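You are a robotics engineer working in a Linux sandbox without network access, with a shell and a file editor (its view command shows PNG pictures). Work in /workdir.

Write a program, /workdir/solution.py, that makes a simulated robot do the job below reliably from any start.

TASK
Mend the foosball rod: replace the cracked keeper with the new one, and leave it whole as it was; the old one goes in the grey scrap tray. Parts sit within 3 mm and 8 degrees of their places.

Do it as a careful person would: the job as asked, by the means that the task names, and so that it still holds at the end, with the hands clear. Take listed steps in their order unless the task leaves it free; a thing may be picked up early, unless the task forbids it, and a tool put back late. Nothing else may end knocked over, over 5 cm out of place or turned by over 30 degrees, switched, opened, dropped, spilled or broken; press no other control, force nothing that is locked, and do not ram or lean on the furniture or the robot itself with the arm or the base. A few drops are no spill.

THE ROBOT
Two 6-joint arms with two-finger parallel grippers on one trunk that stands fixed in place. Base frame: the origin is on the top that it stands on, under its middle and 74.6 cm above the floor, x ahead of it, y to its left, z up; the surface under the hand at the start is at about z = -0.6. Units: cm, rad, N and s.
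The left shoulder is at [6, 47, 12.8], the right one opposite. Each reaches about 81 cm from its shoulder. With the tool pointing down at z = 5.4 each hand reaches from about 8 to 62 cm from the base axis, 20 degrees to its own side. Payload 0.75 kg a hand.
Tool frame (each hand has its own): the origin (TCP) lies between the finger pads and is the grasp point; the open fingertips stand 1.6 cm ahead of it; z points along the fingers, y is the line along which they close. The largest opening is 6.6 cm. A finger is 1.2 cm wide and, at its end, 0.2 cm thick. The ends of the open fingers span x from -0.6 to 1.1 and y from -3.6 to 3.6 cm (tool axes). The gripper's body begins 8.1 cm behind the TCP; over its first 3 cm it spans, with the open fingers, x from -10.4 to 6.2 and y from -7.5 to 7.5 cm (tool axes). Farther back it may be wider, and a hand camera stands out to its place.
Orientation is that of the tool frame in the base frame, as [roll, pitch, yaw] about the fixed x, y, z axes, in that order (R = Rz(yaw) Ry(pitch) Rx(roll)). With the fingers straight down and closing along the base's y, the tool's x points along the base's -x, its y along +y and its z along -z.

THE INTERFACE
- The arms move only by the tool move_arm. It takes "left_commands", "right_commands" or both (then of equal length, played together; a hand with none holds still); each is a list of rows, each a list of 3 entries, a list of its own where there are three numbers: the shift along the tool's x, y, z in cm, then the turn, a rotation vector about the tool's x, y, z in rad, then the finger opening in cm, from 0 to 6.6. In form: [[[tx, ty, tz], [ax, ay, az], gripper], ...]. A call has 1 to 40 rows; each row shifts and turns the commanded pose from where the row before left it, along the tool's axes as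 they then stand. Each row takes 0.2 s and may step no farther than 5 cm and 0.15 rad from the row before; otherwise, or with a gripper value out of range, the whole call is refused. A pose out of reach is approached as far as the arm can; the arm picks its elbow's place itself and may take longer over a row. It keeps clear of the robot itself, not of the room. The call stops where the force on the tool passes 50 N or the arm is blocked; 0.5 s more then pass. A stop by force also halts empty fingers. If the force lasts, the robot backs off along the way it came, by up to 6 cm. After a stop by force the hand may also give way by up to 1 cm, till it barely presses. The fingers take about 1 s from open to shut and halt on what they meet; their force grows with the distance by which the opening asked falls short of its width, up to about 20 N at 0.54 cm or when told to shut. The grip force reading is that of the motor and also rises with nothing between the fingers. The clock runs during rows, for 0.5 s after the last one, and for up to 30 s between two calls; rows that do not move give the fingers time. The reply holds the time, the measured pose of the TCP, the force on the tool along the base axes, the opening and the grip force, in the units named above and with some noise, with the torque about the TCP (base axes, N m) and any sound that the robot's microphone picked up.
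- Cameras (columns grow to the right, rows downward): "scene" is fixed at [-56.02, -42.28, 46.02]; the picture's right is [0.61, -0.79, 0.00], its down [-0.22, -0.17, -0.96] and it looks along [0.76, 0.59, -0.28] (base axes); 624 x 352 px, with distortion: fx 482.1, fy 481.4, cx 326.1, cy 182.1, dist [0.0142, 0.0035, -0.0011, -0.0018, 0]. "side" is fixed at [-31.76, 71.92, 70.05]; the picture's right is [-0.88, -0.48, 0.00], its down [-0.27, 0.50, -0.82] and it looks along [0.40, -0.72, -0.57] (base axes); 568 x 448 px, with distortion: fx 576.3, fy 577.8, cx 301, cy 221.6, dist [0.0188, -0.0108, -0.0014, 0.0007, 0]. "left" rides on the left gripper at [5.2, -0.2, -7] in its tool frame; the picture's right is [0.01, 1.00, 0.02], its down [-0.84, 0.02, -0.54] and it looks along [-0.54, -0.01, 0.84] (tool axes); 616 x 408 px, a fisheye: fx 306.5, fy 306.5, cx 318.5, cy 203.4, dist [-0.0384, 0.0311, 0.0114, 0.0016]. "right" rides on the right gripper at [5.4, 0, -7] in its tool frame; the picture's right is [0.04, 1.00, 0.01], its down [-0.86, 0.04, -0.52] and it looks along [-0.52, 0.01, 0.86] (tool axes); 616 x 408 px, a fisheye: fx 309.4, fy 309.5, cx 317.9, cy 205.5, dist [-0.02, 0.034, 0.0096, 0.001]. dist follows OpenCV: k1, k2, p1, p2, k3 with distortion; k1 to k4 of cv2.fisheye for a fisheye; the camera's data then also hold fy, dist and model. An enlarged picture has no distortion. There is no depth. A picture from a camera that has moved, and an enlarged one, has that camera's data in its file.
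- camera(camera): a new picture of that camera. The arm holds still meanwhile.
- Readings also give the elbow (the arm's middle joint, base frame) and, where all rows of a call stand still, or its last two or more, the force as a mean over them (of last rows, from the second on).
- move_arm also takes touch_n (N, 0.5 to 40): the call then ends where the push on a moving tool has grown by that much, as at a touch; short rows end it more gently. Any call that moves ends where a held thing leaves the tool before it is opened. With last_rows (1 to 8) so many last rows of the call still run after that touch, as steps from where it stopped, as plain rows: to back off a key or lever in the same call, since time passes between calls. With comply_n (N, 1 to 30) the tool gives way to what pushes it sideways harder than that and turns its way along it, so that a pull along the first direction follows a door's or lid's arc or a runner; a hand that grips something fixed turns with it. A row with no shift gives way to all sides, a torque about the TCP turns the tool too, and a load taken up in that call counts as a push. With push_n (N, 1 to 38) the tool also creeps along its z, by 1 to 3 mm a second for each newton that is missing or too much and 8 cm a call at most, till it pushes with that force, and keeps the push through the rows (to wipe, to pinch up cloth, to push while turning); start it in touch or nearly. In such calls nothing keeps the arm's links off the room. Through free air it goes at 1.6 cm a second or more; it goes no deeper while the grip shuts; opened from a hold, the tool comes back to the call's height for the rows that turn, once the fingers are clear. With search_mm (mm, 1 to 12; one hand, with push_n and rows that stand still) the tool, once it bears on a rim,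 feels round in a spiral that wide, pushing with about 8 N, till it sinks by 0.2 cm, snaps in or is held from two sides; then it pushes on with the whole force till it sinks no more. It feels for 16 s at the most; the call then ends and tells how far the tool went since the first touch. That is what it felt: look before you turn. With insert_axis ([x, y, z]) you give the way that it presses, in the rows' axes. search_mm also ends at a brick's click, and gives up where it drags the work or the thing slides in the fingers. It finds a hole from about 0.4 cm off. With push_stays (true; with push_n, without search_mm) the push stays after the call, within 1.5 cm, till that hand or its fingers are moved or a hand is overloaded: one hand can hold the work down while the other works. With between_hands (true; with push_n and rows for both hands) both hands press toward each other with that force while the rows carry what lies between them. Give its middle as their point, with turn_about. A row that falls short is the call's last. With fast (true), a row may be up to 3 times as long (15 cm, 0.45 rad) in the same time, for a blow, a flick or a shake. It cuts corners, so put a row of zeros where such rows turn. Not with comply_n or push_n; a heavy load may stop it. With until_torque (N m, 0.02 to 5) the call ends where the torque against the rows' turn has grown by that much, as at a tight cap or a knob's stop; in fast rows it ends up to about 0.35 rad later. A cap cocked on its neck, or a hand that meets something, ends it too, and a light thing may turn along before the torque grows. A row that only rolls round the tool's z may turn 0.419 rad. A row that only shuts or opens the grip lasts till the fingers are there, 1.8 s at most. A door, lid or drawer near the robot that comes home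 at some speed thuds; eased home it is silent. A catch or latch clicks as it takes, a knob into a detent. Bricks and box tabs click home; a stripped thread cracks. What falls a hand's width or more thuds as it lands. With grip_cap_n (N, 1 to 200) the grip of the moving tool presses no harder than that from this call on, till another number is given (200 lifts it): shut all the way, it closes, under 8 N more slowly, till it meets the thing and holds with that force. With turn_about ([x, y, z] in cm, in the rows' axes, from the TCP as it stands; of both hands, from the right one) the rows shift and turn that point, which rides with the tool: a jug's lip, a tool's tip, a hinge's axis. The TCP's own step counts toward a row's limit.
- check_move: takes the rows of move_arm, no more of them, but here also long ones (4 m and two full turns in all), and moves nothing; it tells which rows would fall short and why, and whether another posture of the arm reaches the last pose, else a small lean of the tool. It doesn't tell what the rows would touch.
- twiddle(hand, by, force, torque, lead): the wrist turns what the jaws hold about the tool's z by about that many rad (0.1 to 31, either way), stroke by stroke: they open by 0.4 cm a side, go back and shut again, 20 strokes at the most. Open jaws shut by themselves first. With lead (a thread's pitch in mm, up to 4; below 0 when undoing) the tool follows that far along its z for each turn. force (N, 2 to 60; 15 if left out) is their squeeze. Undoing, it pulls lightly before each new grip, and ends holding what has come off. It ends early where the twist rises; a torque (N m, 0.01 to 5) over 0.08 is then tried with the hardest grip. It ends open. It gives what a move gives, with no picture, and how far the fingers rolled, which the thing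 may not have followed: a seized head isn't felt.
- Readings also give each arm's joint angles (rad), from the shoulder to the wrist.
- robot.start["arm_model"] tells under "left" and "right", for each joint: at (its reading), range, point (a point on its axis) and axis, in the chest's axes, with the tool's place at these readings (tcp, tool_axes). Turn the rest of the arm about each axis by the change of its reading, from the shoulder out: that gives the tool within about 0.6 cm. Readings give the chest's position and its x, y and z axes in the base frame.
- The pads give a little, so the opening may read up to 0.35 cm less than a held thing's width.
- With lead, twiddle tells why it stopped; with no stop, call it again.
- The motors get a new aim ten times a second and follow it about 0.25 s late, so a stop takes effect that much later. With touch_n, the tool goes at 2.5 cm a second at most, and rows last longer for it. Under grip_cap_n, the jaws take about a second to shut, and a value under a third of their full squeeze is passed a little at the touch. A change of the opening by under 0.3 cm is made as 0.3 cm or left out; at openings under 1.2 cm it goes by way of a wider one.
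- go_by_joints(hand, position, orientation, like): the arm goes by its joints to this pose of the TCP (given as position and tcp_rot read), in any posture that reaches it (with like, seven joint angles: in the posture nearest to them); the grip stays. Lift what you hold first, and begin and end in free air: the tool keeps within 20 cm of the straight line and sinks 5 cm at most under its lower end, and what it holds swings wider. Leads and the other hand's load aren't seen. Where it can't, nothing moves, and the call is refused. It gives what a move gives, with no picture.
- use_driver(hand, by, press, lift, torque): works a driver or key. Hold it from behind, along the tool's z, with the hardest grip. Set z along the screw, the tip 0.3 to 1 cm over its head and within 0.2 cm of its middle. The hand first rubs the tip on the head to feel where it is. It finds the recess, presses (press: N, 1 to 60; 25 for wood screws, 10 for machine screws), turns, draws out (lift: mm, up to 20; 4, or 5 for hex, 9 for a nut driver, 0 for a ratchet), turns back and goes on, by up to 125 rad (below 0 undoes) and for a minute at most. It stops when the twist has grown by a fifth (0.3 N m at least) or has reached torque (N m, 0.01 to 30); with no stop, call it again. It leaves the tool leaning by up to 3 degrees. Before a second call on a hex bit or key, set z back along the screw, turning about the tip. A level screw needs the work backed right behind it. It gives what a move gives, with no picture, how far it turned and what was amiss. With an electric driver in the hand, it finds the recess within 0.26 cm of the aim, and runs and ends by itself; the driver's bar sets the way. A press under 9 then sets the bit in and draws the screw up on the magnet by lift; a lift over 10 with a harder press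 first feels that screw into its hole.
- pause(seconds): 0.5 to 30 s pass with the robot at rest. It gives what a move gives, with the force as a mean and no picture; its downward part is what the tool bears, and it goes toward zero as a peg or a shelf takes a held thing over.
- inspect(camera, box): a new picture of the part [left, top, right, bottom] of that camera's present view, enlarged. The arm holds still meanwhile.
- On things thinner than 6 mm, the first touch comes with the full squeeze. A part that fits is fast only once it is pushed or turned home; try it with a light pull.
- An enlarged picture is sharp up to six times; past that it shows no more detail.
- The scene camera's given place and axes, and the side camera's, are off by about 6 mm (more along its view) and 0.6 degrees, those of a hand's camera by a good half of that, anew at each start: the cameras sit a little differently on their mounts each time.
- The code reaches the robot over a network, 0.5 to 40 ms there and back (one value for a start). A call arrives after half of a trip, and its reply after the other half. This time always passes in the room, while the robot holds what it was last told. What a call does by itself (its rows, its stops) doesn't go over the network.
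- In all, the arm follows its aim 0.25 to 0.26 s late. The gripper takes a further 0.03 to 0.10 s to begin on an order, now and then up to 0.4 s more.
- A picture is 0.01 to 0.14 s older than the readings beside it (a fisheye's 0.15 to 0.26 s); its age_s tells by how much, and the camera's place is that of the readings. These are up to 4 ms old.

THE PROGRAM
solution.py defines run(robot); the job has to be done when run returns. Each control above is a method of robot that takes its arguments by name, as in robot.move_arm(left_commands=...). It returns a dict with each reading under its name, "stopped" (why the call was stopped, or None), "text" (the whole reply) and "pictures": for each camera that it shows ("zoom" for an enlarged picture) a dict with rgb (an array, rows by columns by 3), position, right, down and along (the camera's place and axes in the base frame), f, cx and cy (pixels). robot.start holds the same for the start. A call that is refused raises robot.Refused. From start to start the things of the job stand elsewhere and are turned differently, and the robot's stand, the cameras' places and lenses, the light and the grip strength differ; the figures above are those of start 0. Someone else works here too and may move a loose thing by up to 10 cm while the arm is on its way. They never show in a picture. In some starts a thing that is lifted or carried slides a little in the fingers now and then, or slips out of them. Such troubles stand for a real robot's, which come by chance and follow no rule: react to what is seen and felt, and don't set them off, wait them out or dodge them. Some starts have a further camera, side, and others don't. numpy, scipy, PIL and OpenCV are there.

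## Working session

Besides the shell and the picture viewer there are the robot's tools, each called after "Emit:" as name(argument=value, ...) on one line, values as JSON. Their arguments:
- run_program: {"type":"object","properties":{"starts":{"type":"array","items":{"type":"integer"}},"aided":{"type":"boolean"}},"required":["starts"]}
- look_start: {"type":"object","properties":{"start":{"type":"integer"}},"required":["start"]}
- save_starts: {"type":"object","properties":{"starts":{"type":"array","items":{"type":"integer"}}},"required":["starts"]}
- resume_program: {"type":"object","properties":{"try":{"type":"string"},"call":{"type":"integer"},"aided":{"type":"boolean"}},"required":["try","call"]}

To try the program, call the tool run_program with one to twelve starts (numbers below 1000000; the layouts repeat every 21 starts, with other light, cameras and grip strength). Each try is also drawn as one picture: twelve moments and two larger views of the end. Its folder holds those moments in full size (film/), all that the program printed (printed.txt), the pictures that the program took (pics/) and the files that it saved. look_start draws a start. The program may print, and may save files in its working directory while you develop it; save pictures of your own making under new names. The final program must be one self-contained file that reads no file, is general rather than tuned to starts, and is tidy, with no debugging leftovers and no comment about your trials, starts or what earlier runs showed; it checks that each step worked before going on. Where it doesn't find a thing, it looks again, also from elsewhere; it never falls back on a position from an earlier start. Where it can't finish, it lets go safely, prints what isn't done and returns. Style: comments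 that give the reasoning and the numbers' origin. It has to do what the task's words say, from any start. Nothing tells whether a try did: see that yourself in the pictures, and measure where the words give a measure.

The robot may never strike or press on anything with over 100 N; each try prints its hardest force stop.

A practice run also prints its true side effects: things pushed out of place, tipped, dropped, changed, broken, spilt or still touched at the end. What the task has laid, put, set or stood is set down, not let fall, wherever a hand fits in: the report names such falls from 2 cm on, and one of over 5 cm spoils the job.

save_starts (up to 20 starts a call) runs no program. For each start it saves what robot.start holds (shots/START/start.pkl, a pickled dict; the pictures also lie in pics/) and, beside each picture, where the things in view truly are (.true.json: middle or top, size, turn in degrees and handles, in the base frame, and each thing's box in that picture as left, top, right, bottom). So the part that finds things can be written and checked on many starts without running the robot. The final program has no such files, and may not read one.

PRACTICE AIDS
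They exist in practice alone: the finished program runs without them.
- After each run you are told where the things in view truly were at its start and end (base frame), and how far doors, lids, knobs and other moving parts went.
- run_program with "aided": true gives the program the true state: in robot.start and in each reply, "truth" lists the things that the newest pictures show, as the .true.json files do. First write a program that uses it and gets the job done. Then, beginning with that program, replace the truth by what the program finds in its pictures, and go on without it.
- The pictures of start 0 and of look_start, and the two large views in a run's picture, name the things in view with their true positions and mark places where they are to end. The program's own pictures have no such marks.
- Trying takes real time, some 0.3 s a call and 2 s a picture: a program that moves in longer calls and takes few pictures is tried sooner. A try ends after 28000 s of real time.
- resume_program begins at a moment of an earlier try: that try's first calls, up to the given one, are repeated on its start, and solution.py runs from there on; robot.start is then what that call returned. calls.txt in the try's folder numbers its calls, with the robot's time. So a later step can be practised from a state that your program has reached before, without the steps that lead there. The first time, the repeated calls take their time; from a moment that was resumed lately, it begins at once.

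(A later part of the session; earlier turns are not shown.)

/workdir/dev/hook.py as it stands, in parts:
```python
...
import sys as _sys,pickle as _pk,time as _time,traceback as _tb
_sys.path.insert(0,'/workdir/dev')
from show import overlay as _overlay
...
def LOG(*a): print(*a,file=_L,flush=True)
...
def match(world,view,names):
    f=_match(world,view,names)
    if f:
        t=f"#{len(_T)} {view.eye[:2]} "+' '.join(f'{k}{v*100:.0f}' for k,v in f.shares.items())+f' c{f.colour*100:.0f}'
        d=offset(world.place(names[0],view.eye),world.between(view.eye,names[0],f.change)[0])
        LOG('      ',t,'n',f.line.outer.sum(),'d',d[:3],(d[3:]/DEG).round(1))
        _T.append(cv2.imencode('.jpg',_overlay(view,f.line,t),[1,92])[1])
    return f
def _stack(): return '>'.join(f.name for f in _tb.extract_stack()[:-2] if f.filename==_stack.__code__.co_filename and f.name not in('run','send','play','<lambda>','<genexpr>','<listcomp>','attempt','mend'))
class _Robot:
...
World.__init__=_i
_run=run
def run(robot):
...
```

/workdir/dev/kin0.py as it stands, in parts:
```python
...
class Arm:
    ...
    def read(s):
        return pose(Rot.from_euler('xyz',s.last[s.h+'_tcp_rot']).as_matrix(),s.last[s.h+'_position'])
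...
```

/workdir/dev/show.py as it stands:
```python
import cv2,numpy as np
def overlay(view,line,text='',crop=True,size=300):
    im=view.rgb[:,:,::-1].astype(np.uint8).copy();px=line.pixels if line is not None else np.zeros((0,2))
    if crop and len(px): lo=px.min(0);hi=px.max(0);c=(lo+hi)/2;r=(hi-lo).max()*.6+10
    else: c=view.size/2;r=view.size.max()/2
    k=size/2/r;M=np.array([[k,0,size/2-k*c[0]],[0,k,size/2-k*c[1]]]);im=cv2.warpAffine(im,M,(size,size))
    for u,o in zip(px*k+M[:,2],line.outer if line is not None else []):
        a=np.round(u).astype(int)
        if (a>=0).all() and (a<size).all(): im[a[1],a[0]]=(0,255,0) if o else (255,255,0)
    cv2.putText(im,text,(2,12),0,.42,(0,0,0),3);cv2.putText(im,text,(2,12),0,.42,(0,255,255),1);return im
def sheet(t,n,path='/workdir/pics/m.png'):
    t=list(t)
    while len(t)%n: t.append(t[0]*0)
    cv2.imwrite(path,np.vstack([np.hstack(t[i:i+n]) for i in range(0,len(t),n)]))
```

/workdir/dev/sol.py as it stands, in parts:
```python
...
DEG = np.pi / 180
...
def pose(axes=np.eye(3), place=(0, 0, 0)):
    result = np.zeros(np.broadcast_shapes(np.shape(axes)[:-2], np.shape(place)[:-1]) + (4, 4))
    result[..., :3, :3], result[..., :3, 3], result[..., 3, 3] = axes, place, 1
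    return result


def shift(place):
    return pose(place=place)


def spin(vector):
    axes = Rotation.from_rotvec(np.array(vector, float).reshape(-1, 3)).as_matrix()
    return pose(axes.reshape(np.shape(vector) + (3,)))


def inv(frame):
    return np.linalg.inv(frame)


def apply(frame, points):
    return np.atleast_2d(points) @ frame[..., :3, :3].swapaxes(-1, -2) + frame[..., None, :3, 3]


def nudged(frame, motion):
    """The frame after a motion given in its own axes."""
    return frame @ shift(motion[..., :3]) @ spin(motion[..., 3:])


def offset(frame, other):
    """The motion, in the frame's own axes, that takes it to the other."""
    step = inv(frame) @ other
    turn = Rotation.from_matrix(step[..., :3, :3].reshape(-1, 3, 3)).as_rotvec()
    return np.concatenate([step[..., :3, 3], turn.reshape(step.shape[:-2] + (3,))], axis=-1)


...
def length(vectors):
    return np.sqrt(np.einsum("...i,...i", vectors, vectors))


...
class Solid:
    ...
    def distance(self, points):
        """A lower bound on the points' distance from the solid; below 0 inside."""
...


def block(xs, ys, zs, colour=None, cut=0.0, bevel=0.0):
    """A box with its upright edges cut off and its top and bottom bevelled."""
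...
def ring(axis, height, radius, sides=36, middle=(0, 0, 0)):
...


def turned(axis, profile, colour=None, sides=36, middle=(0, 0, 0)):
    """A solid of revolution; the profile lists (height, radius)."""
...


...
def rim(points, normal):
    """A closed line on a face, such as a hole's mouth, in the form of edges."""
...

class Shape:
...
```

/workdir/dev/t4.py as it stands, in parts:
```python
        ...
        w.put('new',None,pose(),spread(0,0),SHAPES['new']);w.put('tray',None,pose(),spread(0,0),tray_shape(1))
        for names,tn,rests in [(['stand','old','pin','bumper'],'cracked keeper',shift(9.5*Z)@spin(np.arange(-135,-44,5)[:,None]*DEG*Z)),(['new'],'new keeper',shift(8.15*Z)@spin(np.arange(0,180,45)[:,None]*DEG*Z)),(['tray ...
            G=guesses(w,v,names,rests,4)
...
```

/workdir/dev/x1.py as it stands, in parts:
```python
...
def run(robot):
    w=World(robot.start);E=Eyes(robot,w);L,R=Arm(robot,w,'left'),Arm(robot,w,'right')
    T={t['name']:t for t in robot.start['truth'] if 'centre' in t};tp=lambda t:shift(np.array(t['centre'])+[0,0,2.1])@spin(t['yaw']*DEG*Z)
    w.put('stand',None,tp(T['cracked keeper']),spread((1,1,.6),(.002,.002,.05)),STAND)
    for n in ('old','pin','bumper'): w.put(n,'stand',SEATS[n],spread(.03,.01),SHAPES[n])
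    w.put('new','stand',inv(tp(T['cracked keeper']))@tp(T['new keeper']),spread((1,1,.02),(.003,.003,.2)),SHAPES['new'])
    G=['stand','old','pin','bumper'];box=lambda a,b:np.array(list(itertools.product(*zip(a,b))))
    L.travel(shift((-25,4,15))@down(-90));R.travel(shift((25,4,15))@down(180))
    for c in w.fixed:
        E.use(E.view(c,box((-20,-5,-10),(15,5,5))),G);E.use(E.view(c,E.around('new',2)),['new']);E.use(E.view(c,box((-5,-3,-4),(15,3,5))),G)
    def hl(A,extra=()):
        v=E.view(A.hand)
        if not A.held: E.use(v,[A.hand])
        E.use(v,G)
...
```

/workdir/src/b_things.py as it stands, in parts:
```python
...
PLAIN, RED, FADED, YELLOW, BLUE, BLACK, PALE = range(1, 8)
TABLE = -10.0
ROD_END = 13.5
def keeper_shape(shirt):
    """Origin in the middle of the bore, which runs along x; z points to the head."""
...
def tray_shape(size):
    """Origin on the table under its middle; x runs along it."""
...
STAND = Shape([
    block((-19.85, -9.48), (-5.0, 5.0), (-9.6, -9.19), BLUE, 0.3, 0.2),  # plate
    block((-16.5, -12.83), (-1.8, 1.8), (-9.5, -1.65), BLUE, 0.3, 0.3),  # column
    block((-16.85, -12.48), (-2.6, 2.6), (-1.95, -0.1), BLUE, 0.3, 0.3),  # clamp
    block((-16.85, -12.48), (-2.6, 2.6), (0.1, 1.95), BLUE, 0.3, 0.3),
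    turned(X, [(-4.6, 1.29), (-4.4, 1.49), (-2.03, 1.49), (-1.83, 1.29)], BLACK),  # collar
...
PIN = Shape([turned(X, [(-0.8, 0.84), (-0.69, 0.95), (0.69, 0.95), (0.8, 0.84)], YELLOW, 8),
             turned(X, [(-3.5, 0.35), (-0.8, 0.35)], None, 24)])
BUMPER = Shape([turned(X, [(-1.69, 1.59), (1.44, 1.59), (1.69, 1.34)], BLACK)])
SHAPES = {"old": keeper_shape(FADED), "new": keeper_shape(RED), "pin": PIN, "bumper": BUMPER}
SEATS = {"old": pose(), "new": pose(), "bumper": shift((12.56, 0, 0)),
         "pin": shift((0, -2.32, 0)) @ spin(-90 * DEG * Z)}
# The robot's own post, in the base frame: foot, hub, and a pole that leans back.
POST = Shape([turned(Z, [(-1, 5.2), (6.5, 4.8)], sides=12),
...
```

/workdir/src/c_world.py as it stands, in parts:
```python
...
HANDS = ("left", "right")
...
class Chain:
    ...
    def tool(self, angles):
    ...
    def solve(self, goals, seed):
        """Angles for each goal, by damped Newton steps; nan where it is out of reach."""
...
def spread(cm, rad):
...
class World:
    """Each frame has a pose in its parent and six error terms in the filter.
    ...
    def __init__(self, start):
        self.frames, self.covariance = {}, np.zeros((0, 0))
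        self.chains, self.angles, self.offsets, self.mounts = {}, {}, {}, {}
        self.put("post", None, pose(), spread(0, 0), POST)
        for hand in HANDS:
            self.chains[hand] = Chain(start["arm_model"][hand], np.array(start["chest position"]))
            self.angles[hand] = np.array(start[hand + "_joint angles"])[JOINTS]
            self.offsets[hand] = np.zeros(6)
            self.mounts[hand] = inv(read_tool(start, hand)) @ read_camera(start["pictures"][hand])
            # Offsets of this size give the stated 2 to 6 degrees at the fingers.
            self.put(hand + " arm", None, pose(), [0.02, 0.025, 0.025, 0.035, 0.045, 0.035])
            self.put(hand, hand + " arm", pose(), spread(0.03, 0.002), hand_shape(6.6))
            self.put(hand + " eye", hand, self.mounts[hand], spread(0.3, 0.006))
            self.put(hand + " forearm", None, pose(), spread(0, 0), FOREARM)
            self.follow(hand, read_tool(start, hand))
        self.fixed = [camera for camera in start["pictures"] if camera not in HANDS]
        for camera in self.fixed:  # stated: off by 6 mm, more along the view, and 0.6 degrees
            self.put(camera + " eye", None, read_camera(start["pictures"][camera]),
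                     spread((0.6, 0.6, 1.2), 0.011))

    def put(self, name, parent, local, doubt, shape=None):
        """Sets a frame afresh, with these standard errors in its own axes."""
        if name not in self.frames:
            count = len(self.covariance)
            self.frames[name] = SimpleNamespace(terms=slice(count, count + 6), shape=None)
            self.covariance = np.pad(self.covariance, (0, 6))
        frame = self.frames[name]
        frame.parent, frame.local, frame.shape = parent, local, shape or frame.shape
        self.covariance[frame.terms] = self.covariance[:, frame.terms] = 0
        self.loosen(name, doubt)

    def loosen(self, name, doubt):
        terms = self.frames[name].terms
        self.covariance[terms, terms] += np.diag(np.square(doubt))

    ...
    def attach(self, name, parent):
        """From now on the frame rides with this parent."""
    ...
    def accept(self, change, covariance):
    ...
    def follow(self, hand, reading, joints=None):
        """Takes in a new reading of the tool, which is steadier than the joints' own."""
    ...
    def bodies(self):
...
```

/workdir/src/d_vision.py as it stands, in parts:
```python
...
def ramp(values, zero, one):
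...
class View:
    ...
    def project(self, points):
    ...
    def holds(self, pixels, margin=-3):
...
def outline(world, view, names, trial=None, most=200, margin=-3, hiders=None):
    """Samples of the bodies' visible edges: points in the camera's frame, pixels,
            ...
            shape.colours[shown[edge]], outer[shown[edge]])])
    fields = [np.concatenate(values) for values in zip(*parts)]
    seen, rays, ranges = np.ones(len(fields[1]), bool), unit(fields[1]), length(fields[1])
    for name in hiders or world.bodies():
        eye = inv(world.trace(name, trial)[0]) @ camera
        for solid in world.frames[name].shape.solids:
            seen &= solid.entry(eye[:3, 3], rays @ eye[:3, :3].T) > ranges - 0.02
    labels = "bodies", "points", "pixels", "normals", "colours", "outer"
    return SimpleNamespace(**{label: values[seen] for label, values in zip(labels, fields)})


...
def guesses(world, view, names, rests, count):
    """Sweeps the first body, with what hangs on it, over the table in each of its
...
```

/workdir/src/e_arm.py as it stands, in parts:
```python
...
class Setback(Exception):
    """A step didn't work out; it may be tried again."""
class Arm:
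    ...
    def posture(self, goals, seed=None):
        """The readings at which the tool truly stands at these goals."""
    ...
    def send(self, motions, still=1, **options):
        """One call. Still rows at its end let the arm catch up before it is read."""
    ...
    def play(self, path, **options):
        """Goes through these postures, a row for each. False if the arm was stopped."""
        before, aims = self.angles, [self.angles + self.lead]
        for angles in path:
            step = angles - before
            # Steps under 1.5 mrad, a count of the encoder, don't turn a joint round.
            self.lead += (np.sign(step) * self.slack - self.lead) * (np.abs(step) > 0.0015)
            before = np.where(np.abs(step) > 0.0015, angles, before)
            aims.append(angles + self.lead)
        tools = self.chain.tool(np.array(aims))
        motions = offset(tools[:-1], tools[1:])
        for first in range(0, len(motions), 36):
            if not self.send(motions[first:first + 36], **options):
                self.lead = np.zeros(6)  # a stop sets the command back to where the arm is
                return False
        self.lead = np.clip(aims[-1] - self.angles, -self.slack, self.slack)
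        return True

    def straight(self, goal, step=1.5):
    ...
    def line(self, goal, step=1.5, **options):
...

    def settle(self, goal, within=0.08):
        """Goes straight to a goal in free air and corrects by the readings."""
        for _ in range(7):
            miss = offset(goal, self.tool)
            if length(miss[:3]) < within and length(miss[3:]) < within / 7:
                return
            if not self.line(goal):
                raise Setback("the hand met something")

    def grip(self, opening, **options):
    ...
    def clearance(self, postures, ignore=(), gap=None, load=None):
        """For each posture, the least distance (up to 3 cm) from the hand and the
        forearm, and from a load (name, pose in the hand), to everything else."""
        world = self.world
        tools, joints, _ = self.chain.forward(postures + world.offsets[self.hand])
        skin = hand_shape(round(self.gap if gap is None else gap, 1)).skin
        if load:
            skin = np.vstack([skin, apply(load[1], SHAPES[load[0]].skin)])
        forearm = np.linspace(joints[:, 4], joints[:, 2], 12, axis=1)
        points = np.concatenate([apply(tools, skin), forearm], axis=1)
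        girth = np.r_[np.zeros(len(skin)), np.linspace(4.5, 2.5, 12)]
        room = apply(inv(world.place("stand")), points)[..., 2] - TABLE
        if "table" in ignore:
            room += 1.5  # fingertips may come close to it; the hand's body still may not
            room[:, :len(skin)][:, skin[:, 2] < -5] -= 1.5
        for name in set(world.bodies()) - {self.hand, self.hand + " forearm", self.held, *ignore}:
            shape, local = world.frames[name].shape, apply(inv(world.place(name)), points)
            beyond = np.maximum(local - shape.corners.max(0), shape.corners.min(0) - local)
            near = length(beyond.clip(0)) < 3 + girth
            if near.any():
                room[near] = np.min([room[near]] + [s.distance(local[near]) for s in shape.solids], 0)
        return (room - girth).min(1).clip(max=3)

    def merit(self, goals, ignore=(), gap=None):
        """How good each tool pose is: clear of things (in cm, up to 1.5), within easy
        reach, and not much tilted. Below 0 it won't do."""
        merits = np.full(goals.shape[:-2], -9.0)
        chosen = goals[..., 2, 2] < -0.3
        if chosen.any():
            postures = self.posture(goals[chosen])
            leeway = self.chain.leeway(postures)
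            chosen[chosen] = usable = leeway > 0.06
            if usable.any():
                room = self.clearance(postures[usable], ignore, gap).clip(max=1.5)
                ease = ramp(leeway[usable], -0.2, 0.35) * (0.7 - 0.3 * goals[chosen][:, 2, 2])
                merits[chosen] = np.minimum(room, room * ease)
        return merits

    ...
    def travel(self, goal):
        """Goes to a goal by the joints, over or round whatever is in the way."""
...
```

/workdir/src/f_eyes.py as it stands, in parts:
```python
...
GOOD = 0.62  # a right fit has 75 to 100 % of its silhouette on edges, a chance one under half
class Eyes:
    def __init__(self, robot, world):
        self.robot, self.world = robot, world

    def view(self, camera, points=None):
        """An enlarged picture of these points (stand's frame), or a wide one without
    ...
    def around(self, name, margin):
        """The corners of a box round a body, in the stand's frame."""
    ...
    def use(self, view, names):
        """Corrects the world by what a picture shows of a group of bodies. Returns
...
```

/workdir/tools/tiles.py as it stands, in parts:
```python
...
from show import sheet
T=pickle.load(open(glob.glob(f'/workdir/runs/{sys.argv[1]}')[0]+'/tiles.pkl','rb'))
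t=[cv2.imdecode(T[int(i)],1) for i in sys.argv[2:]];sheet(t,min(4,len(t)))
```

```bash
cd /workdir; cat > tools/pics.py <<'E'
import sys,cv2,glob,numpy as np,os;sys.path.insert(0,'/workdir/dev')
from show import sheet
if os.path.exists('/workdir/pics/m.png'): os.remove('/workdir/pics/m.png')
S=int(sys.argv[2]);t=[];D=f'/workdir/runs/{sys.argv[1]}'
calls=[l.split()[0] for l in open(D+'/calls.txt') if l.split()[3:4] in(['inspect'],['camera'])];files=sorted([f for f in glob.glob(D+'/pics/*.png') if '/000_' not in f],key=lambda f:int(os.path.basename(f).split('_')[0]))
for n in sys.argv[3:]:
    im=cv2.imread(files[calls.index(n)]);k=S/max(im.shape);im=cv2.resize(im,None,fx=k,fy=k,interpolation=cv2.INTER_AREA)
    o=np.zeros((S,S,3),np.uint8);o[:im.shape[0],:im.shape[1]]=im[:S,:S];cv2.putText(o,n,(2,12),0,.45,(0,255,255),1);t.append(o)
sheet(t,min(len(t),1240//S))
E
python3 tools/pics.py 009_start15 410 44 45 46 80 81 82
```

```text
(no output)
```

View /workdir/pics/m.png

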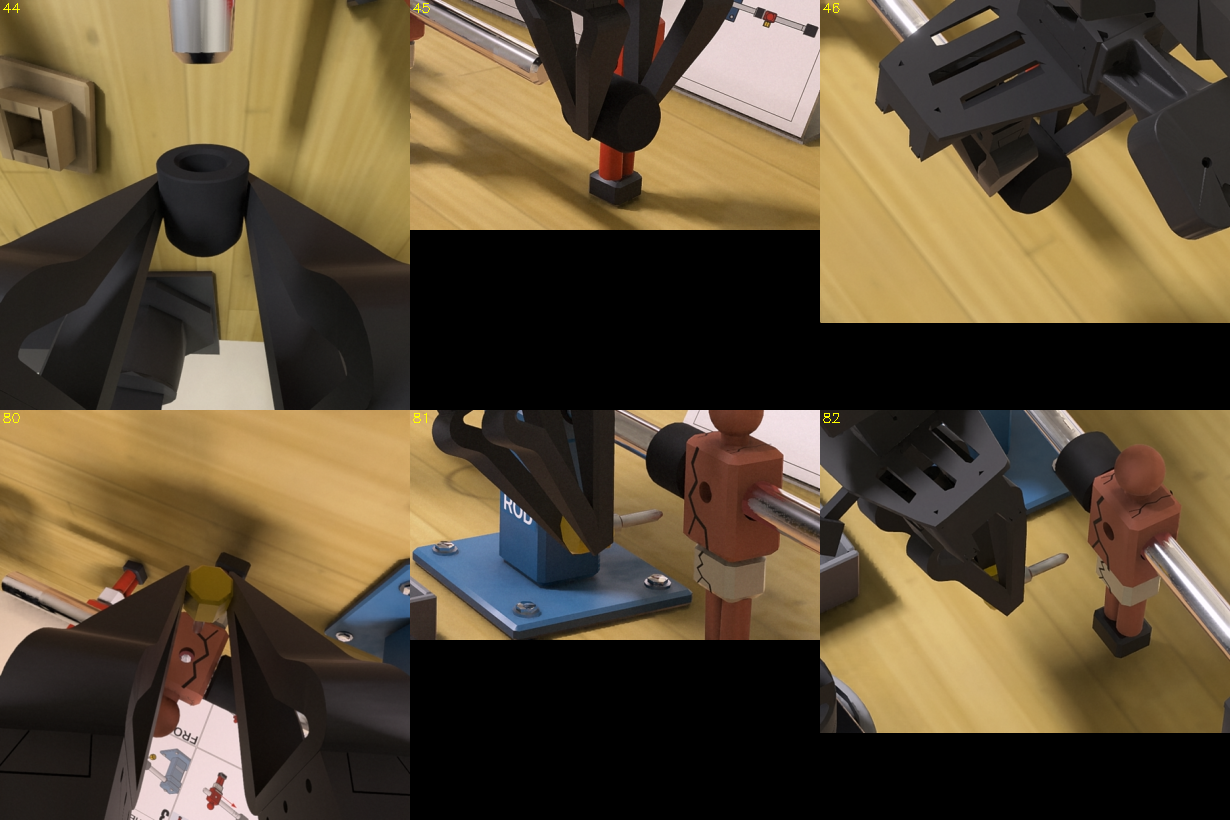

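```bash
cd /workdir; python3 - <<'E'
import re
def sub(f,a,b):
    s=open(f).read();assert a in s,(f,a);open(f,'w').write(s.replace(a,b))
sub('src/c_world.py','''        """Sets a frame afresh, with these standard errors in its own axes."""''','''        """Sets a frame afresh, with these standard errors along its parent's axes."""''')
sub('src/c_world.py','''        terms = self.frames[name].terms
        self.covariance[terms, terms] += np.diag(np.square(doubt))''','''        frame = self.frames[name]
        axes = np.kron(np.eye(2), frame.local[:3, :3])
        self.covariance[frame.terms, frame.terms] += (axes.T * np.square(doubt)) @ axes''')
sub('src/c_world.py','spread((0.6, 0.6, 1.2), 0.011)','spread(0.8, 0.011)')
sub('src/c_world.py','''shape or frame.shape''','shape')
sub('src/e_arm.py','''        before, aims = self.angles, [self.angles + self.lead]
''','''        before, first_angles, aims = self.angles, self.angles, [self.angles + self.lead]
''')
sub('src/e_arm.py','''        self.lead = np.clip(aims[-1] - self.angles, -self.slack, self.slack)
        return True
''','''        # A joint that moved trails by its whole slack; one that stuck is somewhere within it.
        stuck = np.abs(self.angles - first_angles) < 0.002
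        self.lead[stuck] = np.clip(aims[-1] - self.angles, -self.slack, self.slack)[stuck]
        return True

    def bear(self, way):
        """Shifts the command by this much (stand's axes), whether or not the tool can
        follow. The joints are springs, so against a stop the force grows with it."""
        aim = self.chain.tool(self.angles + self.lead)
        motion = np.r_[way @ self.tool[:3, :3], 0, 0, 0]
        angles = self.chain.solve(nudged(aim, motion), self.angles)
        rows = 1 + int(length(way) / 0.5)
        if np.isnan(angles).any():
            return False
        went = self.send([motion / rows] * rows, still=2)
        self.lead = (angles - self.angles) * went
        return went

    def relax(self):
        """Takes the command back to where the tool is, so that it presses no more."""
        eased = np.clip(self.lead, -self.slack / 2, self.slack / 2)
        tools = self.chain.tool(self.angles + np.linspace(self.lead, eased, 5))
        self.send(offset(tools[:-1], tools[1:]), still=2)
        self.lead = eased

    def slide(self, way, distance, limit, until=None):
        """Moves a guided part this far along a unit vector, and lets the hand give
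        way to the guide. Ends early at a force (N) or a sound. Returns how far it got."""
        start, self.heard, gone = self.tool[:3, 3], "", 0
        for _ in range(int(distance / 0.5) + 25):
            against = -self.force @ way
            if gone >= distance or against > limit or until and until in self.heard:
                break
            # Up to 4 N of the reading are friction; the arm gives about 1 cm to 20 N.
            aside = self.force + against * way
            aside = (aside - aside.clip(-4, 4)) / 30
            step = np.clip(min(distance - gone + 0.4, (limit - against) / 20), 0.25, 0.8)
            went = self.bear(step * way + aside)
            gone = (self.tool[:3, 3] - start) @ way
            if not went:
                break
        self.relax()
        return gone
''')
sub('src/e_arm.py','''    def settle(self, goal, within=0.08):''','''    def settle(self, goal, within=0.1):''')
sub('src/b_things.py','''turned(X, [(-3.5, 0.35), (-0.8, 0.35)], None, 24)''','''turned(X, [(-3.5, 0.13), (-2.9, 0.3), (-0.8, 0.3)], PLAIN, 24)''')
sub('src/b_things.py','''BUMPER = Shape([turned(X, [(-1.69, 1.59), (1.44, 1.59), (1.69, 1.34)], BLACK)])''','''BUMPER = Shape([turned(X, [(-1.69, 1.59), (1.44, 1.59), (1.69, 1.34)], BLACK)],
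               [rim(ring(X, -1.69, 1.05), -X)])''')
open('src/b_things.py','a').write('''

def turns(axis, degrees):
    return spin(np.outer(degrees, axis) * DEG)


def combined(*stacks):
    """Every product of one pose from each stack."""
    return functools.reduce(lambda a, b: (a.reshape(-1, 1, 4, 4) @ b).reshape(-1, 4, 4), stacks)


def grasps(closings, depth):
    """Tool poses in a part's frame: from its +z, tilted about the closing line, with
    the hand either way round. The pads meet the part so far beyond the TCP."""
    return combined(closings, turns(Y, range(-90, 91, 15)), turns(Z, [0, 180]),
                    spin(np.pi * X) @ shift((-0.2, 0, -depth)))


def resting(height, turn, yaws):
    return shift((TABLE + height) * Z) @ turns(Z, yaws) @ turn


def keeper_part(shirt):
    # One that lies on its chest or back is taken by its sides, below the bore.
    closings = np.array([pose(), shift(-1.7 * Z) @ spin(90 * DEG * Z)])
    return SimpleNamespace(
        shape=keeper_shape(shirt), seat=pose(), stroke=ROD_END + 1.8, alike=turns(Z, [0, 180]),
        grasps=grasps(closings, 0.6),
        rests=[resting(8.65, pose(), range(0, 360, 30)),
               resting(1.4, spin(90 * DEG * X), range(0, 360, 12)),
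               resting(1.8, spin(90 * DEG * Y), range(0, 360, 12))])


# A part has its seat on the stand, the stroke that frees it, the turns that leave
# it alike, and its ways to rest on the table, the one it is best taken from first.
PARTS = {
    "old": keeper_part(FADED),
    "new": keeper_part(RED),
    "pin": SimpleNamespace(
        shape=PIN, seat=shift(-2.32 * Y) @ spin(-90 * DEG * Z), stroke=2.6,
        alike=turns(X, range(0, 360, 45)), grasps=grasps(turns(X, np.arange(22.5, 360, 45)), 0.95),
        rests=[resting(0.88, spin(22.5 * DEG * X), range(0, 360, 20)),
               resting(0.8, spin(90 * DEG * Y), [0, 22])]),
    "bumper": SimpleNamespace(
        shape=BUMPER, seat=shift(12.56 * X), stroke=ROD_END - 10.87,
        alike=turns(X, range(0, 360, 30)), grasps=grasps(turns(X, range(0, 360, 30)), 0.5),
        rests=[resting(1.59, pose(), range(0, 360, 20)), resting(1.69, spin(90 * DEG * Y), [0]),
               resting(1.69, spin(-90 * DEG * Y), [0])])}
''')
s=open('src/b_things.py').read();a=s.index('SHAPES = ');b=s.index("# The robot's own post");open('src/b_things.py','w').write(s[:a]+s[b:])
sub('src/e_arm.py','SHAPES[load[0]].skin','PARTS[load[0]].shape.skin')
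s=open('src/f_eyes.py').read()
s=s.replace('''        self.robot, self.world = robot, world
''','''        self.robot, self.world = robot, world
        self.landmarks = ["stand", "old", "pin", "bumper"]  # what is known to stay put
''')
s+='''
    def look(self, name, cameras):
        """Measures a body with each of these cameras. True if one of them saw it."""
        seen = False
        for camera in cameras:
            margin = 2 + 2 * self.world.doubt(name, camera + " eye")[:3].max()
            view = self.view(camera, None if camera in HANDS else self.around(name, margin))
            self.use(view, [other for other in self.landmarks if other != name])
            seen |= self.use(view, [name]).get(name, False)
        return seen

    def find(self, names, camera, rests, shapes):
        """Seeks a body, with what hangs on it, all over one camera's view. Each likely
        place gets an enlarged picture, and the best fit of all is taken if it is good."""
        world, name = self.world, names[0]
        parent, best = world.frames[name].parent, (0, None)
        doubt = spread((1, 1, 0.15 if parent else 0.7), (0.02, 0.02, 0.25) if parent else (0, 0, 0.1))
        world.frames[name].shape = None
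        wide = self.view(camera)
        if parent:
            self.use(wide, self.landmarks)
        world.frames[name].shape = shapes[0]
        for guess in guesses(world, wide, names, rests, 5):
            world.put(name, parent, guess, doubt, shapes[0])
            view = self.view(camera, self.around(name, 3))
            for shape in shapes if view else []:
                world.put(name, parent, guess, doubt, shape)
                fit = match(world, view, names)
                if fit and fit.quality > GOOD + 0.08 and fit.colour > 0.4 and fit.shown > 0.4:
                    best = max(best, (fit.quality + 0.3 * fit.colour, (guess, shape, fit)),
                               key=lambda pair: pair[0])
        if not best[1]:
            world.frames[name].shape = None
            return False
        guess, shape, fit = best[1]
        world.put(name, parent, guess, doubt, shape)
        world.accept(fit.change, fit.covariance)
        return True

    def clutter(self, spots, cameras):
        """For places on the table, how unlike bare table the 5 cm round each look:
        bare, it has no strong edge and the table's usual hue. One clear view is enough."""
        disc = np.mgrid[-5:5.1:0.25, -5:5.1:0.25, 0:1].reshape(3, -1).T
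        points, result = spots[:, None] + disc[length(disc) < 5], np.full(len(spots), 9.0)
        for camera in cameras:
            view = self.view(camera, points[:, ::50].reshape(-1, 3))
            if not view:
                continue
            local = apply(self.world.place("stand", view.eye), points)
            scale = view.f / np.median(local[..., 2])
            light = np.log(cv2.GaussianBlur(view.rgb, (0, 0), max(0.1 * scale, 0.5)) + 10)
            slope = np.hypot(*(length(part) for part in np.gradient(light, axis=(0, 1)))) * scale
            pixels = view.project(local)
            inside = view.holds(pixels)
            columns, rows = np.moveaxis(pixels.astype(int).clip(0, view.size - 1), -1, 0)
            hue = (light - light.mean(2, keepdims=True))[rows, columns]
            if inside.any():
                odd = slope[rows, columns] + 4 * length(hue - np.median(hue[inside], 0))
                result = np.minimum(result, np.percentile(np.where(inside, odd, 9), 98, axis=1))
        return result
'''
open('src/f_eyes.py','w').write(s)
sub('src/d_vision.py','''    return SimpleNamespace(
        change=trial,''','''    whole = outline(world, view, names, trial, margin=1e4, hiders=names)
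    return SimpleNamespace(
        shown=line.outer.sum() / whole.outer.sum(),
        change=trial,''')
E
cat > src/g_job.py <<'E'
# ---------------------------------------------------------------------------
# The job. The right hand, on the bumper's side, does all that goes along the
# rod; the left one draws the pin and keeps it until it is wanted again.
# ---------------------------------------------------------------------------

# Where the hands wait (base frame): high and to the side, with the hand's camera,
# which leans 32 degrees toward the fingers, looking at the middle of the table.
LOOKOUTS = {"left": [(14, 27, 24, 60), (6, 28, 24, 100), (18, 14, 24, 0), (16, 10, 24, 90)],
            "right": [(16, -26, 24, -80), (14, -12, 24, -150), (18, -14, 24, 20), (8, -24, 24, -150)]}
TITLES = {"old": "cracked keeper", "new": "new keeper", "pin": "lock pin", "bumper": "bumper",
          "tray": "scrap tray", "stand": "rod"}
TRAYS = [tray_shape(size) for size in (1, 0.92, 0.96, 1.04, 1.08)]
PULL, PRESS = 40, 44  # N as read: the stated 20 and 28 N and the joints' friction, under the stop at 50


class Job:
    def __init__(self, robot):
        self.world = World(robot.start)
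        self.world.put("stand", None, shift(9.5 * Z), spread(0, 0))
        for name, part in PARTS.items():
            self.world.put(name, "stand", part.seat, spread(0.04, 0.02))
        self.world.put("tray", "stand", pose(), spread(0, 0))
        self.eyes = Eyes(robot, self.world)
        self.left, self.right = self.arms = [Arm(robot, self.world, hand) for hand in HANDS]

    # Finding things

    def at(self, name):
        return self.world.place(name, "stand")

    def cameras(self, arm):
        return [arm.hand] + self.world.fixed

    def retire(self, arm, number=0):
        x, y, z, heading = LOOKOUTS[arm.hand][number]
        goal = inv(self.world.place("stand")) @ shift((x, y, z)) @ spin(heading * DEG * Z)
        if length(offset(arm.tool, goal @ spin(np.pi * X))) > 2:
            arm.travel(goal @ spin(np.pi * X))

    def viewpoints(self, first):
        """Cameras to search with: as they stand, and then free hands from other places."""
        yield from first
        for number, arm in itertools.product(range(4), self.arms):
            if not arm.held:
                self.retire(arm, number)
                yield from self.cameras(arm) if number == 0 else [arm.hand]

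    def find(self, name, first):
        if name == "tray":
            rests, shapes = resting(0, pose(), range(0, 180, 8)), TRAYS
        else:
            rests, shapes = np.concatenate(PARTS[name].rests), [PARTS[name].shape]
        self.world.put(name, "stand", pose(), spread(0, 0))
        if not any(self.eyes.find([name], camera, rests, shapes) for camera in self.viewpoints(first)):
            raise Setback(f"the {TITLES[name]} is not to be seen")

    def survey(self):
        world, eyes = self.world, self.eyes
        for arm in self.arms:
            self.retire(arm)
            eyes.use(eyes.view(arm.hand), [arm.hand])  # the fingers tell how the camera sits
        for name in eyes.landmarks[1:]:
            world.frames[name].shape = PARTS[name].shape
        rests = shift(9.5 * Z) @ turns(Z, range(-140, -39, 5))
        if not any(eyes.find(eyes.landmarks, camera, rests, [STAND])
                   for camera in self.viewpoints(world.fixed)):
            raise Setback("the rod is not to be seen")
        for camera in world.fixed:
            eyes.use(eyes.view(camera, eyes.around("stand", 2)), eyes.landmarks)
            close = np.vstack([eyes.around("old", 1), eyes.around("bumper", 1)])
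            eyes.use(eyes.view(camera, close), eyes.landmarks)
        for hand in HANDS:
            eyes.use(eyes.view(hand), eyes.landmarks)
        self.find("new", world.fixed + ["right"])
        eyes.look("new", world.fixed)
        # The leaflet stands behind the work and leans back by 27 degrees.
        foot = max(8, self.at("new")[1, 3] + 2.5)
        world.put("leaflet", "stand", shift((0, foot, TABLE)) @ spin(-27 * DEG * X), spread(0, 0),
                  Shape([block((-30, 30), (0, 20), (3, 30))]))
        self.find("tray", ["left"] + world.fixed)

    def locate(self, name, cameras):
        """Looks whether a loose thing is still in its place, and seeks it if not.
        True if it was there."""
        if self.world.frames[name].shape:
            self.world.loosen(name, spread((0.4, 0.4, 0.02), (0.005, 0.005, 0.08)))
            if self.eyes.look(name, cameras):
                return True
        self.find(name, cameras)
        return False

    def misfit(self, name):
        """How a part lies from its seat, in the seat's axes: x is the way off."""
        misses = offset(PARTS[name].seat, self.at(name) @ PARTS[name].alike)
        return misses[length(misses[:, 3:]).argmin()]

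    def mounted(self, name):
        miss = self.misfit(name)
        return (self.world.frames[name].shape and -1 < miss[0] < PARTS[name].stroke + 0.1
                and length(miss[1:3]) < 0.7)

    def seated(self, name):
        """Within half of the 3 mm and 8 degrees asked for. Round parts may be spun."""
        miss = self.misfit(name)
        return (self.mounted(name) and length(miss[:3]) < 0.15
                and length(miss[3 if name == "new" else 4:]) < 4 * DEG)

    # Holding things

    def width(self, name, grasp):
        """A part's width between the pads."""
        return np.ptp(apply(inv(grasp), PARTS[name].shape.solids[0].corners)[:, 1])

    def check_hold(self, arm, cameras=None):
        """Measures how the part sits in the fingers now, since it may slide there."""
        name = arm.held
        for slip in (0.08, 0.6) if arm.gap > 0.4 else ():
            self.world.loosen(name, slip * spread((1, 0.2, 1), (0.15, 0.5, 0.15)))
            if self.eyes.look(name, cameras or self.cameras(arm)):
                return
        if arm.gap < 1.2:
            arm.held = None
            self.world.put(name, "stand", pose(), spread(0, 0))
            arm.grip(4)
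            raise Setback(f"the {TITLES[name]} slipped out of the fingers")
        raise Setback(f"the {TITLES[name]} doesn't show in the fingers")

    def carry(self, arm, goal):
        """Brings the held part to a pose through free air."""
        for _ in range(4):
            self.check_hold(arm, [arm.hand])
            arm.travel(goal @ self.world.place(arm.hand, arm.held))
            self.check_hold(arm)
            miss = offset(goal, self.at(arm.held))
            if length(miss[:3]) < 1 and length(miss[3:]) < 0.1:
                return
        raise Setback("the hand doesn't get there")

    def steer(self, arm, goal, within=0.1):
        arm.settle(goal @ self.world.place(arm.hand, arm.held), within)

    def take(self, arm, name, grasp):
        """Closes the hand on a part, in this pose relative to it."""
        world, width = self.world, self.width(name, grasp)
        arm.grip(min(width + 1.6, 6.6))
        arm.travel(self.at(name) @ grasp @ shift(-7 * Z))
        for back, within in (3.5, 0.2), (0, 0.12), (0, 0.12):
            before = self.at(name)
            if self.mounted(name):
                self.eyes.look(name, [arm.hand])
            elif not self.locate(name, self.cameras(arm) if back else [arm.hand]) \
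                    or length(offset(before, self.at(name))) > 1.5:
                arm.line(arm.tool @ shift(-4 * Z))
                raise Setback(f"the {TITLES[name]} has moved")
            arm.settle(self.at(name) @ grasp @ shift(-back * Z), within)
        arm.grip(0)
        if name in self.eyes.landmarks:
            self.eyes.landmarks.remove(name)
        arm.held = name
        world.attach(name, arm.hand)
        world.loosen(name, spread(0.1, 0.03))
        if not width - 0.6 < arm.gap < width + 0.4:  # the pads give by up to 0.35 cm
            self.let_go(arm)
            raise Setback(f"the fingers missed the {TITLES[name]}")
        self.check_hold(arm, [arm.hand])

    def let_go(self, arm):
        """Opens, backs off along the fingers, and looks where the part stayed."""
        name, arm.held = arm.held, None
        self.world.attach(name, "stand")
        self.world.loosen(name, spread(0.2, 0.05))
        arm.grip(min(arm.gap + 1.5, 6.6))
        arm.line(arm.tool @ shift(-7 * Z), 0.8)
        return self.eyes.look(name, self.cameras(arm))

    def seat_merits(self, arm, name, grasps, ignore=()):
        """For each grasp and each way round that the part can sit, the least merit
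        of the hand's poses along the stroke."""
        part = PARTS[name]
        stroke = shift(np.outer(np.linspace(0, part.stroke + 1.5, 2 + int(part.stroke / 2.5)), X))
        places = part.seat @ stroke @ part.alike[:, None]
        return np.array([arm.merit(places @ grasp, [name, *ignore], self.width(name, grasp) + 1.5,
                                   (name, inv(grasp))).min(1) for grasp in grasps])

    def reachable(self, arm, name, ignore=()):
        """The grasps that will do for a part where it is now, the best first."""
        grasps = PARTS[name].grasps
        widths = np.array([self.width(name, grasp) for grasp in grasps]).round(1)
        merits = np.zeros(len(grasps))
        for width in set(widths):
            merits[widths == width] = arm.merit(
                self.at(name) @ grasps[widths == width, None] @ shift(np.outer((0, -7), Z)),
                [name, "table", *ignore], width + 1.6).min(1)
        order = np.argsort(-merits)[:min((merits > 0.05).sum(), 24)]
        return grasps[order], merits[order]

    def grasp_for_seat(self, arm, name, ignore=()):
        """The best grasp that suits both the part's place and its seat, and its merit."""
        grasps, merits = self.reachable(arm, name, ignore)
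        if not len(grasps):
            return None, -1
        there = self.seat_merits(arm, name, grasps, ignore).max(1)
        best = (np.minimum(merits, there) + 0.2 * (merits + there)).argmax()
        return grasps[best], min(merits[best], there[best])

    # Setting things down

    def free_places(self, arm, name):
        """Poses in which a part could wait on bare table, clear of all strokes."""
        spots = np.mgrid[2:28:1.5, -14:12:1.5, TABLE:TABLE + 1].reshape(3, -1).T
        spots = spots[np.abs(spots[:, 1]) > (8 if name == "new" else 5)]
        spots = spots[(spots[:, 0] > 9) | (spots[:, 1] > 0)]
        for other in set(self.world.bodies()) & {"post", "new", "bumper", "pin"} - {name}:
            spots = spots[length(spots[:, :2] - self.at(other)[:2, 3]) > (11 if other == "post" else 8)]
        cost = self.eyes.clutter(spots, self.cameras(arm)) + 0.01 * length(spots[:, :2] - (14, 0))
        return combined(shift(spots[np.argsort(cost)[:4]] * (1, 1, 0)), PARTS[name].rests[0])

    def lower(self, arm, goal):
        """Lowers the held part to its place, until the table bears it."""
        self.carry(arm, shift(2.5 * Z) @ goal)
        self.steer(arm, shift(0.5 * Z) @ goal, 0.15)
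        self.touch_down(arm)

    def touch_down(self, arm):
        """Goes down in steps of 2 mm. Joint friction reads as up to 5 N, so the
        touch is told by more force than that together with a tool that stays behind."""
        for _ in range(15):
            height = arm.tool[2, 3]
            arm.line(shift(-0.2 * Z) @ arm.tool, still=2)
            if arm.force[2] > 8 and height - arm.tool[2, 3] < 0.1 or arm.force[2] > 20:
                break
        arm.lead = 2 * arm.lead
        arm.relax()

    def park(self, arm, places):
        """Sets the held part down in the best of these poses."""
        name = arm.held
        grasp = self.world.place(arm.hand, name)
        places = combined(places, PARTS[name].alike)
        merits = arm.merit(places @ grasp, ["table"], arm.gap + 1.5, (name, inv(grasp)))
        if merits.max() < 0:
            raise Setback(f"no place to put the {TITLES[name]} down")
        self.lower(arm, places[(merits - np.linspace(0, 0.05, len(merits))).argmax()])
        self.let_go(arm)

    def shift_aside(self, arm, name):
        """Takes a loose part and puts it down in a free place, the right way up."""
        self.locate(name, self.cameras(arm))
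        places = self.free_places(arm, name)
        grasps, merits = self.reachable(arm, name)
        there = [arm.merit(combined(places, PARTS[name].alike, grasp), [name, "table"],
                           self.width(name, grasp) + 1.5).max() for grasp in grasps]
        if not len(grasps) or np.minimum(merits, there).max() < 0.05:
            raise Setback(f"the {TITLES[name]} can't be taken where it lies")
        self.take(arm, name, grasps[np.minimum(merits, there).argmax()])
        arm.line(shift(2.5 * Z) @ arm.tool, 0.8)
        self.park(arm, places)

    # The steps

    def take_off(self, arm, name):
        """Draws a part off the rod, or the pin out of it, and keeps it in the hand."""
        part = PARTS[name]
        if not self.mounted(name):
            return
        if arm.held != name:
            grasp, merit = self.grasp_for_seat(arm, name)
            if merit < 0.05:
                raise Setback(f"no room to take the {TITLES[name]}")
            self.take(arm, name, grasp)
        arm.slide(part.seat[:3, 0], part.stroke + 0.4 - self.misfit(name)[0], PULL)
        self.check_hold(arm)
        if self.mounted(name):
            self.let_go(arm)
            raise Setback(f"the {TITLES[name]} didn't come off")

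    def make_room(self):
        """Moves the new keeper if it stands in the way of taking the rod apart."""
        for arm, name in (self.right, "bumper"), (self.left, "pin"), (self.right, "old"):
            gone = ["bumper", "pin"] * (name == "old")
            without = self.grasp_for_seat(arm, name, gone + ["new"])[1]
            if self.grasp_for_seat(arm, name, gone)[1] < 0.85 * min(without, 1):
                self.shift_aside(self.right, "new")
                return

    def remove_bumper(self):
        if self.mounted("bumper") or self.right.held:
            places = self.free_places(self.right, "bumper")
            self.take_off(self.right, "bumper")
            self.park(self.right, places)
        self.retire(self.right)

    def remove_pin(self):
        self.take_off(self.left, "pin")
        self.retire(self.left)

    def scrap_old(self):
        """Lays the old keeper in the tray. The hand can't tilt far enough to hold it
        level there, so its foot is set down first and it swings down in the fingers."""
        arm = self.right
        self.take_off(arm, "old")
        self.locate("tray", ["left"] + self.world.fixed)
        grasp = self.world.place(arm.hand, "old")
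        pad = apply(grasp, (0.2, 0, 0.6))[0]
        by_faces = abs(grasp[1, 1]) > 0.7
        half = 1.8 if by_faces else 1.4
        flat = shift((2.1, 0, half + 0.4)) @ spin(90 * DEG * Y) @ spin(90 * DEG * Z * (not by_faces))
        foot, plans = np.array([-6.55, 0, 0.9]), []
        for yaw, alike, swing in itertools.product(
                np.add.outer((0, 180), (-20, -10, 0, 10, 20)).ravel(), PARTS["old"].alike, (0, 15, 30, 45, 60)):
            arc = shift(foot) @ turns(Y, np.linspace(-swing, 0, 13)) @ shift(-foot) @ flat @ alike
            arc = self.at("tray") @ spin(yaw * DEG * Z) @ arc
            pads = apply(arc, pad)[:, 0]
            plans.append((swing, arc[0], shift(pads - pads[0]) @ arc[0] @ grasp))
        merits = arm.merit(np.array([plan[2][[0, -1]] for plan in plans]), ["table"], arm.gap + 1.5).min(1)
        if merits.max() < 0.1:
            raise Setback("no room to lay the keeper in the tray")
        _, start, tools = plans[(merits - [0.004 * plan[0] for plan in plans]).argmax()]
        self.carry(arm, shift(5 * Z) @ start)
        before = self.at("tray")
        self.locate("tray", self.cameras(arm))
        if length(offset(before, self.at("tray"))) > 0.5:
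            raise Setback("the tray has moved")
        arm.settle(tools[0], 0.2)
        arm.play(arm.posture(tools, arm.angles))
        self.touch_down(arm)
        self.world.loosen("old", spread(0.2, (0.02, 0.5, 0.02)))
        self.let_go(arm)

    def put_on(self, arm, name):
        """Brings a part to its seat and presses it home."""
        part, way = PARTS[name], PARTS[name].seat[:3, 0]
        if arm.held != name:
            self.locate(name, self.world.fixed)
            grasp, merit = self.grasp_for_seat(arm, name)
            self.take(arm, name, grasp)
            arm.line(shift(2.5 * Z) @ arm.tool, 0.8)
        merits = self.seat_merits(arm, name, [self.world.place(arm.hand, name)])[0]
        seat = part.seat @ part.alike[merits.argmax()]
        self.carry(arm, shift((part.stroke + 1.5) * way) @ seat)
        for _ in range(4):
            goal = shift((part.stroke + 0.4) * way) @ seat
            self.steer(arm, goal)
            self.check_hold(arm)
            miss = offset(goal, self.at(name))
            if length(miss[1:3]) < 0.12 and length(miss[4:]) < 1.5 * DEG:
                break
        for depth in 0, 0.4, 0.8:
            arm.line(shift((part.stroke - depth) * way) @ seat @ self.world.place(arm.hand, name), still=2)
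        arm.slide(-way, self.misfit(name)[0] + 0.6, 22 if name == "new" else PRESS, "click")
        self.check_hold(arm)
        self.let_go(arm)
        if not self.seated(name):
            raise Setback(f"the {TITLES[name]} isn't home")
        self.eyes.landmarks.append(name)
        self.retire(arm)


def run(robot):
    job = Job(robot)
    job.survey()
    job.make_room()
    job.remove_bumper()
    job.remove_pin()
    job.scrap_old()
    job.put_on(job.right, "new")
    job.put_on(job.left, "pin")
    job.put_on(job.right, "bumper")
E
python3 - <<'E'
def sub(f,a,b):
    f='/workdir/'+f;s=open(f).read();assert a in s,(f,a);open(f,'w').write(s.replace(a,b))
sub('src/e_arm.py','def merit(self, goals, ignore=(), gap=None):','def merit(self, goals, ignore=(), gap=None, load=None):')
sub('src/e_arm.py','''                ease = ramp(''','''                if load:  # it is meant to touch the rod, or the table, but nothing loose
                    fixed = ["table", "stand", "old", *ignore] + ["new"] * (load[0] == "pin" and False)
                    room = np.minimum(room, self.load_room(goals[chosen], load, ignore))
                ease = ramp(''')
s=open('/workdir/src/e_arm.py').read()
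s=s.replace('''                    fixed = ["table", "stand", "old", *ignore] + ["new"] * (load[0] == "pin" and False)\n''','')
s=s.replace('''    def merit(''','''    def load_room(self, goals, load, ignore):
        """The least distance from a load to the post and to what stands off the rod."""
        world, room = self.world, np.full(len(goals), 3.0)
        for name in set(world.bodies()) & {"post", *PARTS} - {load[0], *ignore}:
            place = world.place(name, "stand")
            if name == "post" or length(place[1:3, 3] - PARTS[name].seat[1:3, 3]) > 0.7:
                points = apply(inv(place) @ goals @ load[1], PARTS[load[0]].shape.skin)
                room = np.min([room] + [solid.distance(points).min(1)
                                        for solid in world.frames[name].shape.solids], 0)
        return room

    def merit(''')
open('/workdir/src/e_arm.py','w').write(s)
sub('dev/hook.py','''_run=run''','''for _n in ('check_hold','let_go','locate'):
    def _w(f,_n=_n):
        def g(s,a,*k):
            n=a if isinstance(a,str) else a.held
            try: return f(s,a,*k)
            finally:
                w=s.world;p=w.frames[n].parent
                LOG('   =>',_n,n,(s.misfit(n) if n in PARTS else offset(pose(),s.at(n)))/np.repeat([1,DEG],3),*(('hand',w.place(n,p)[:3,3],'x',w.place(n,p)[:3,0]) if p in HANDS else ()))
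        return g
    setattr(Job,_n,_w(getattr(Job,_n)))
_run=run''')
sub('dev/hook.py',"'attempt','mend'","'attempt','mend','g','view','look','line','bear'")
E
python3 tools/build.py hook
```

```text
(no output)
```

Emit:
run_program(starts=[15], aided=true)

```text
start 15: the program crashed; ended at 116 s after 109 calls; force stops 0; side effects: none; picture: runs/010_start15/film.png
truly, at the start (base frame, cm): new keeper middle [26.6, -12.2, 5.8], turned 6.0 degrees; yellow lock pin middle [18.0, -1.4, 9.3], turned -94.0 degrees; black end bumper middle [18.2, -14.0, 9.3], turned 86.0 degrees; cracked keeper middle [19.0, -1.5, 7.2], turned -94.0 degrees; leaflet middle [50.1, 7.6, 12.5], turned -88.0 degrees; figure holder middle [6.1, -18.2, 1.0], turned -109.0 degrees; grey scrap tray middle [4.9, 17.3, 0.9], turned -93.0 degrees
truly, at the end (base frame, cm): new keeper middle [26.6, -12.2, 5.8], turned 6.0 degrees; yellow lock pin middle [17.0, -1.2, 9.1], turned -97.0 degrees; black end bumper middle [27.8, -28.0, 0.9], turned -103.0 degrees; cracked keeper middle [19.0, -1.5, 7.2], turned -94.0 degrees; grey scrap tray top [4.9, 17.3, -0.4], turned -93.0 degrees; figure holder middle [6.1, -18.2, 1.0], turned -109.0 degrees; grey scrap tray middle [4.9, 17.3, 0.9], turned -93.0 degrees; leaflet middle [50.1, 7.6, 12.5], turned -88.0 degrees
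Traceback (most recent call last):
  File "solution.py", line 1463, in run
    try: _run(_Robot(robot))
         ~~~~^^^^^^^^^^^^^^^
  File "solution.py", line 1408, in run
    job.remove_pin()
    ~~~~~~~~~~~~~~^^
  File "solution.py", line 1338, in remove_pin
    self.take_off(self.left, "pin")
    ~~~~~~~~~~~~~^^^^^^^^^^^^^^^^^^
  File "solution.py", line 1316, in take_off
    self.check_hold(arm)
    ~~~~~~~~~~~~~~~^^^^^
  File "solution.py", line 1454, in g
    try: return f(s,a,*k)
                ~^^^^^^^^
  File "solution.py", line 1169, in check_hold
    raise Setback(f"the {TITLES[name]} slipped out of the fingers")
<run_path>.Setback: the lock pin slipped out of the fingers
```

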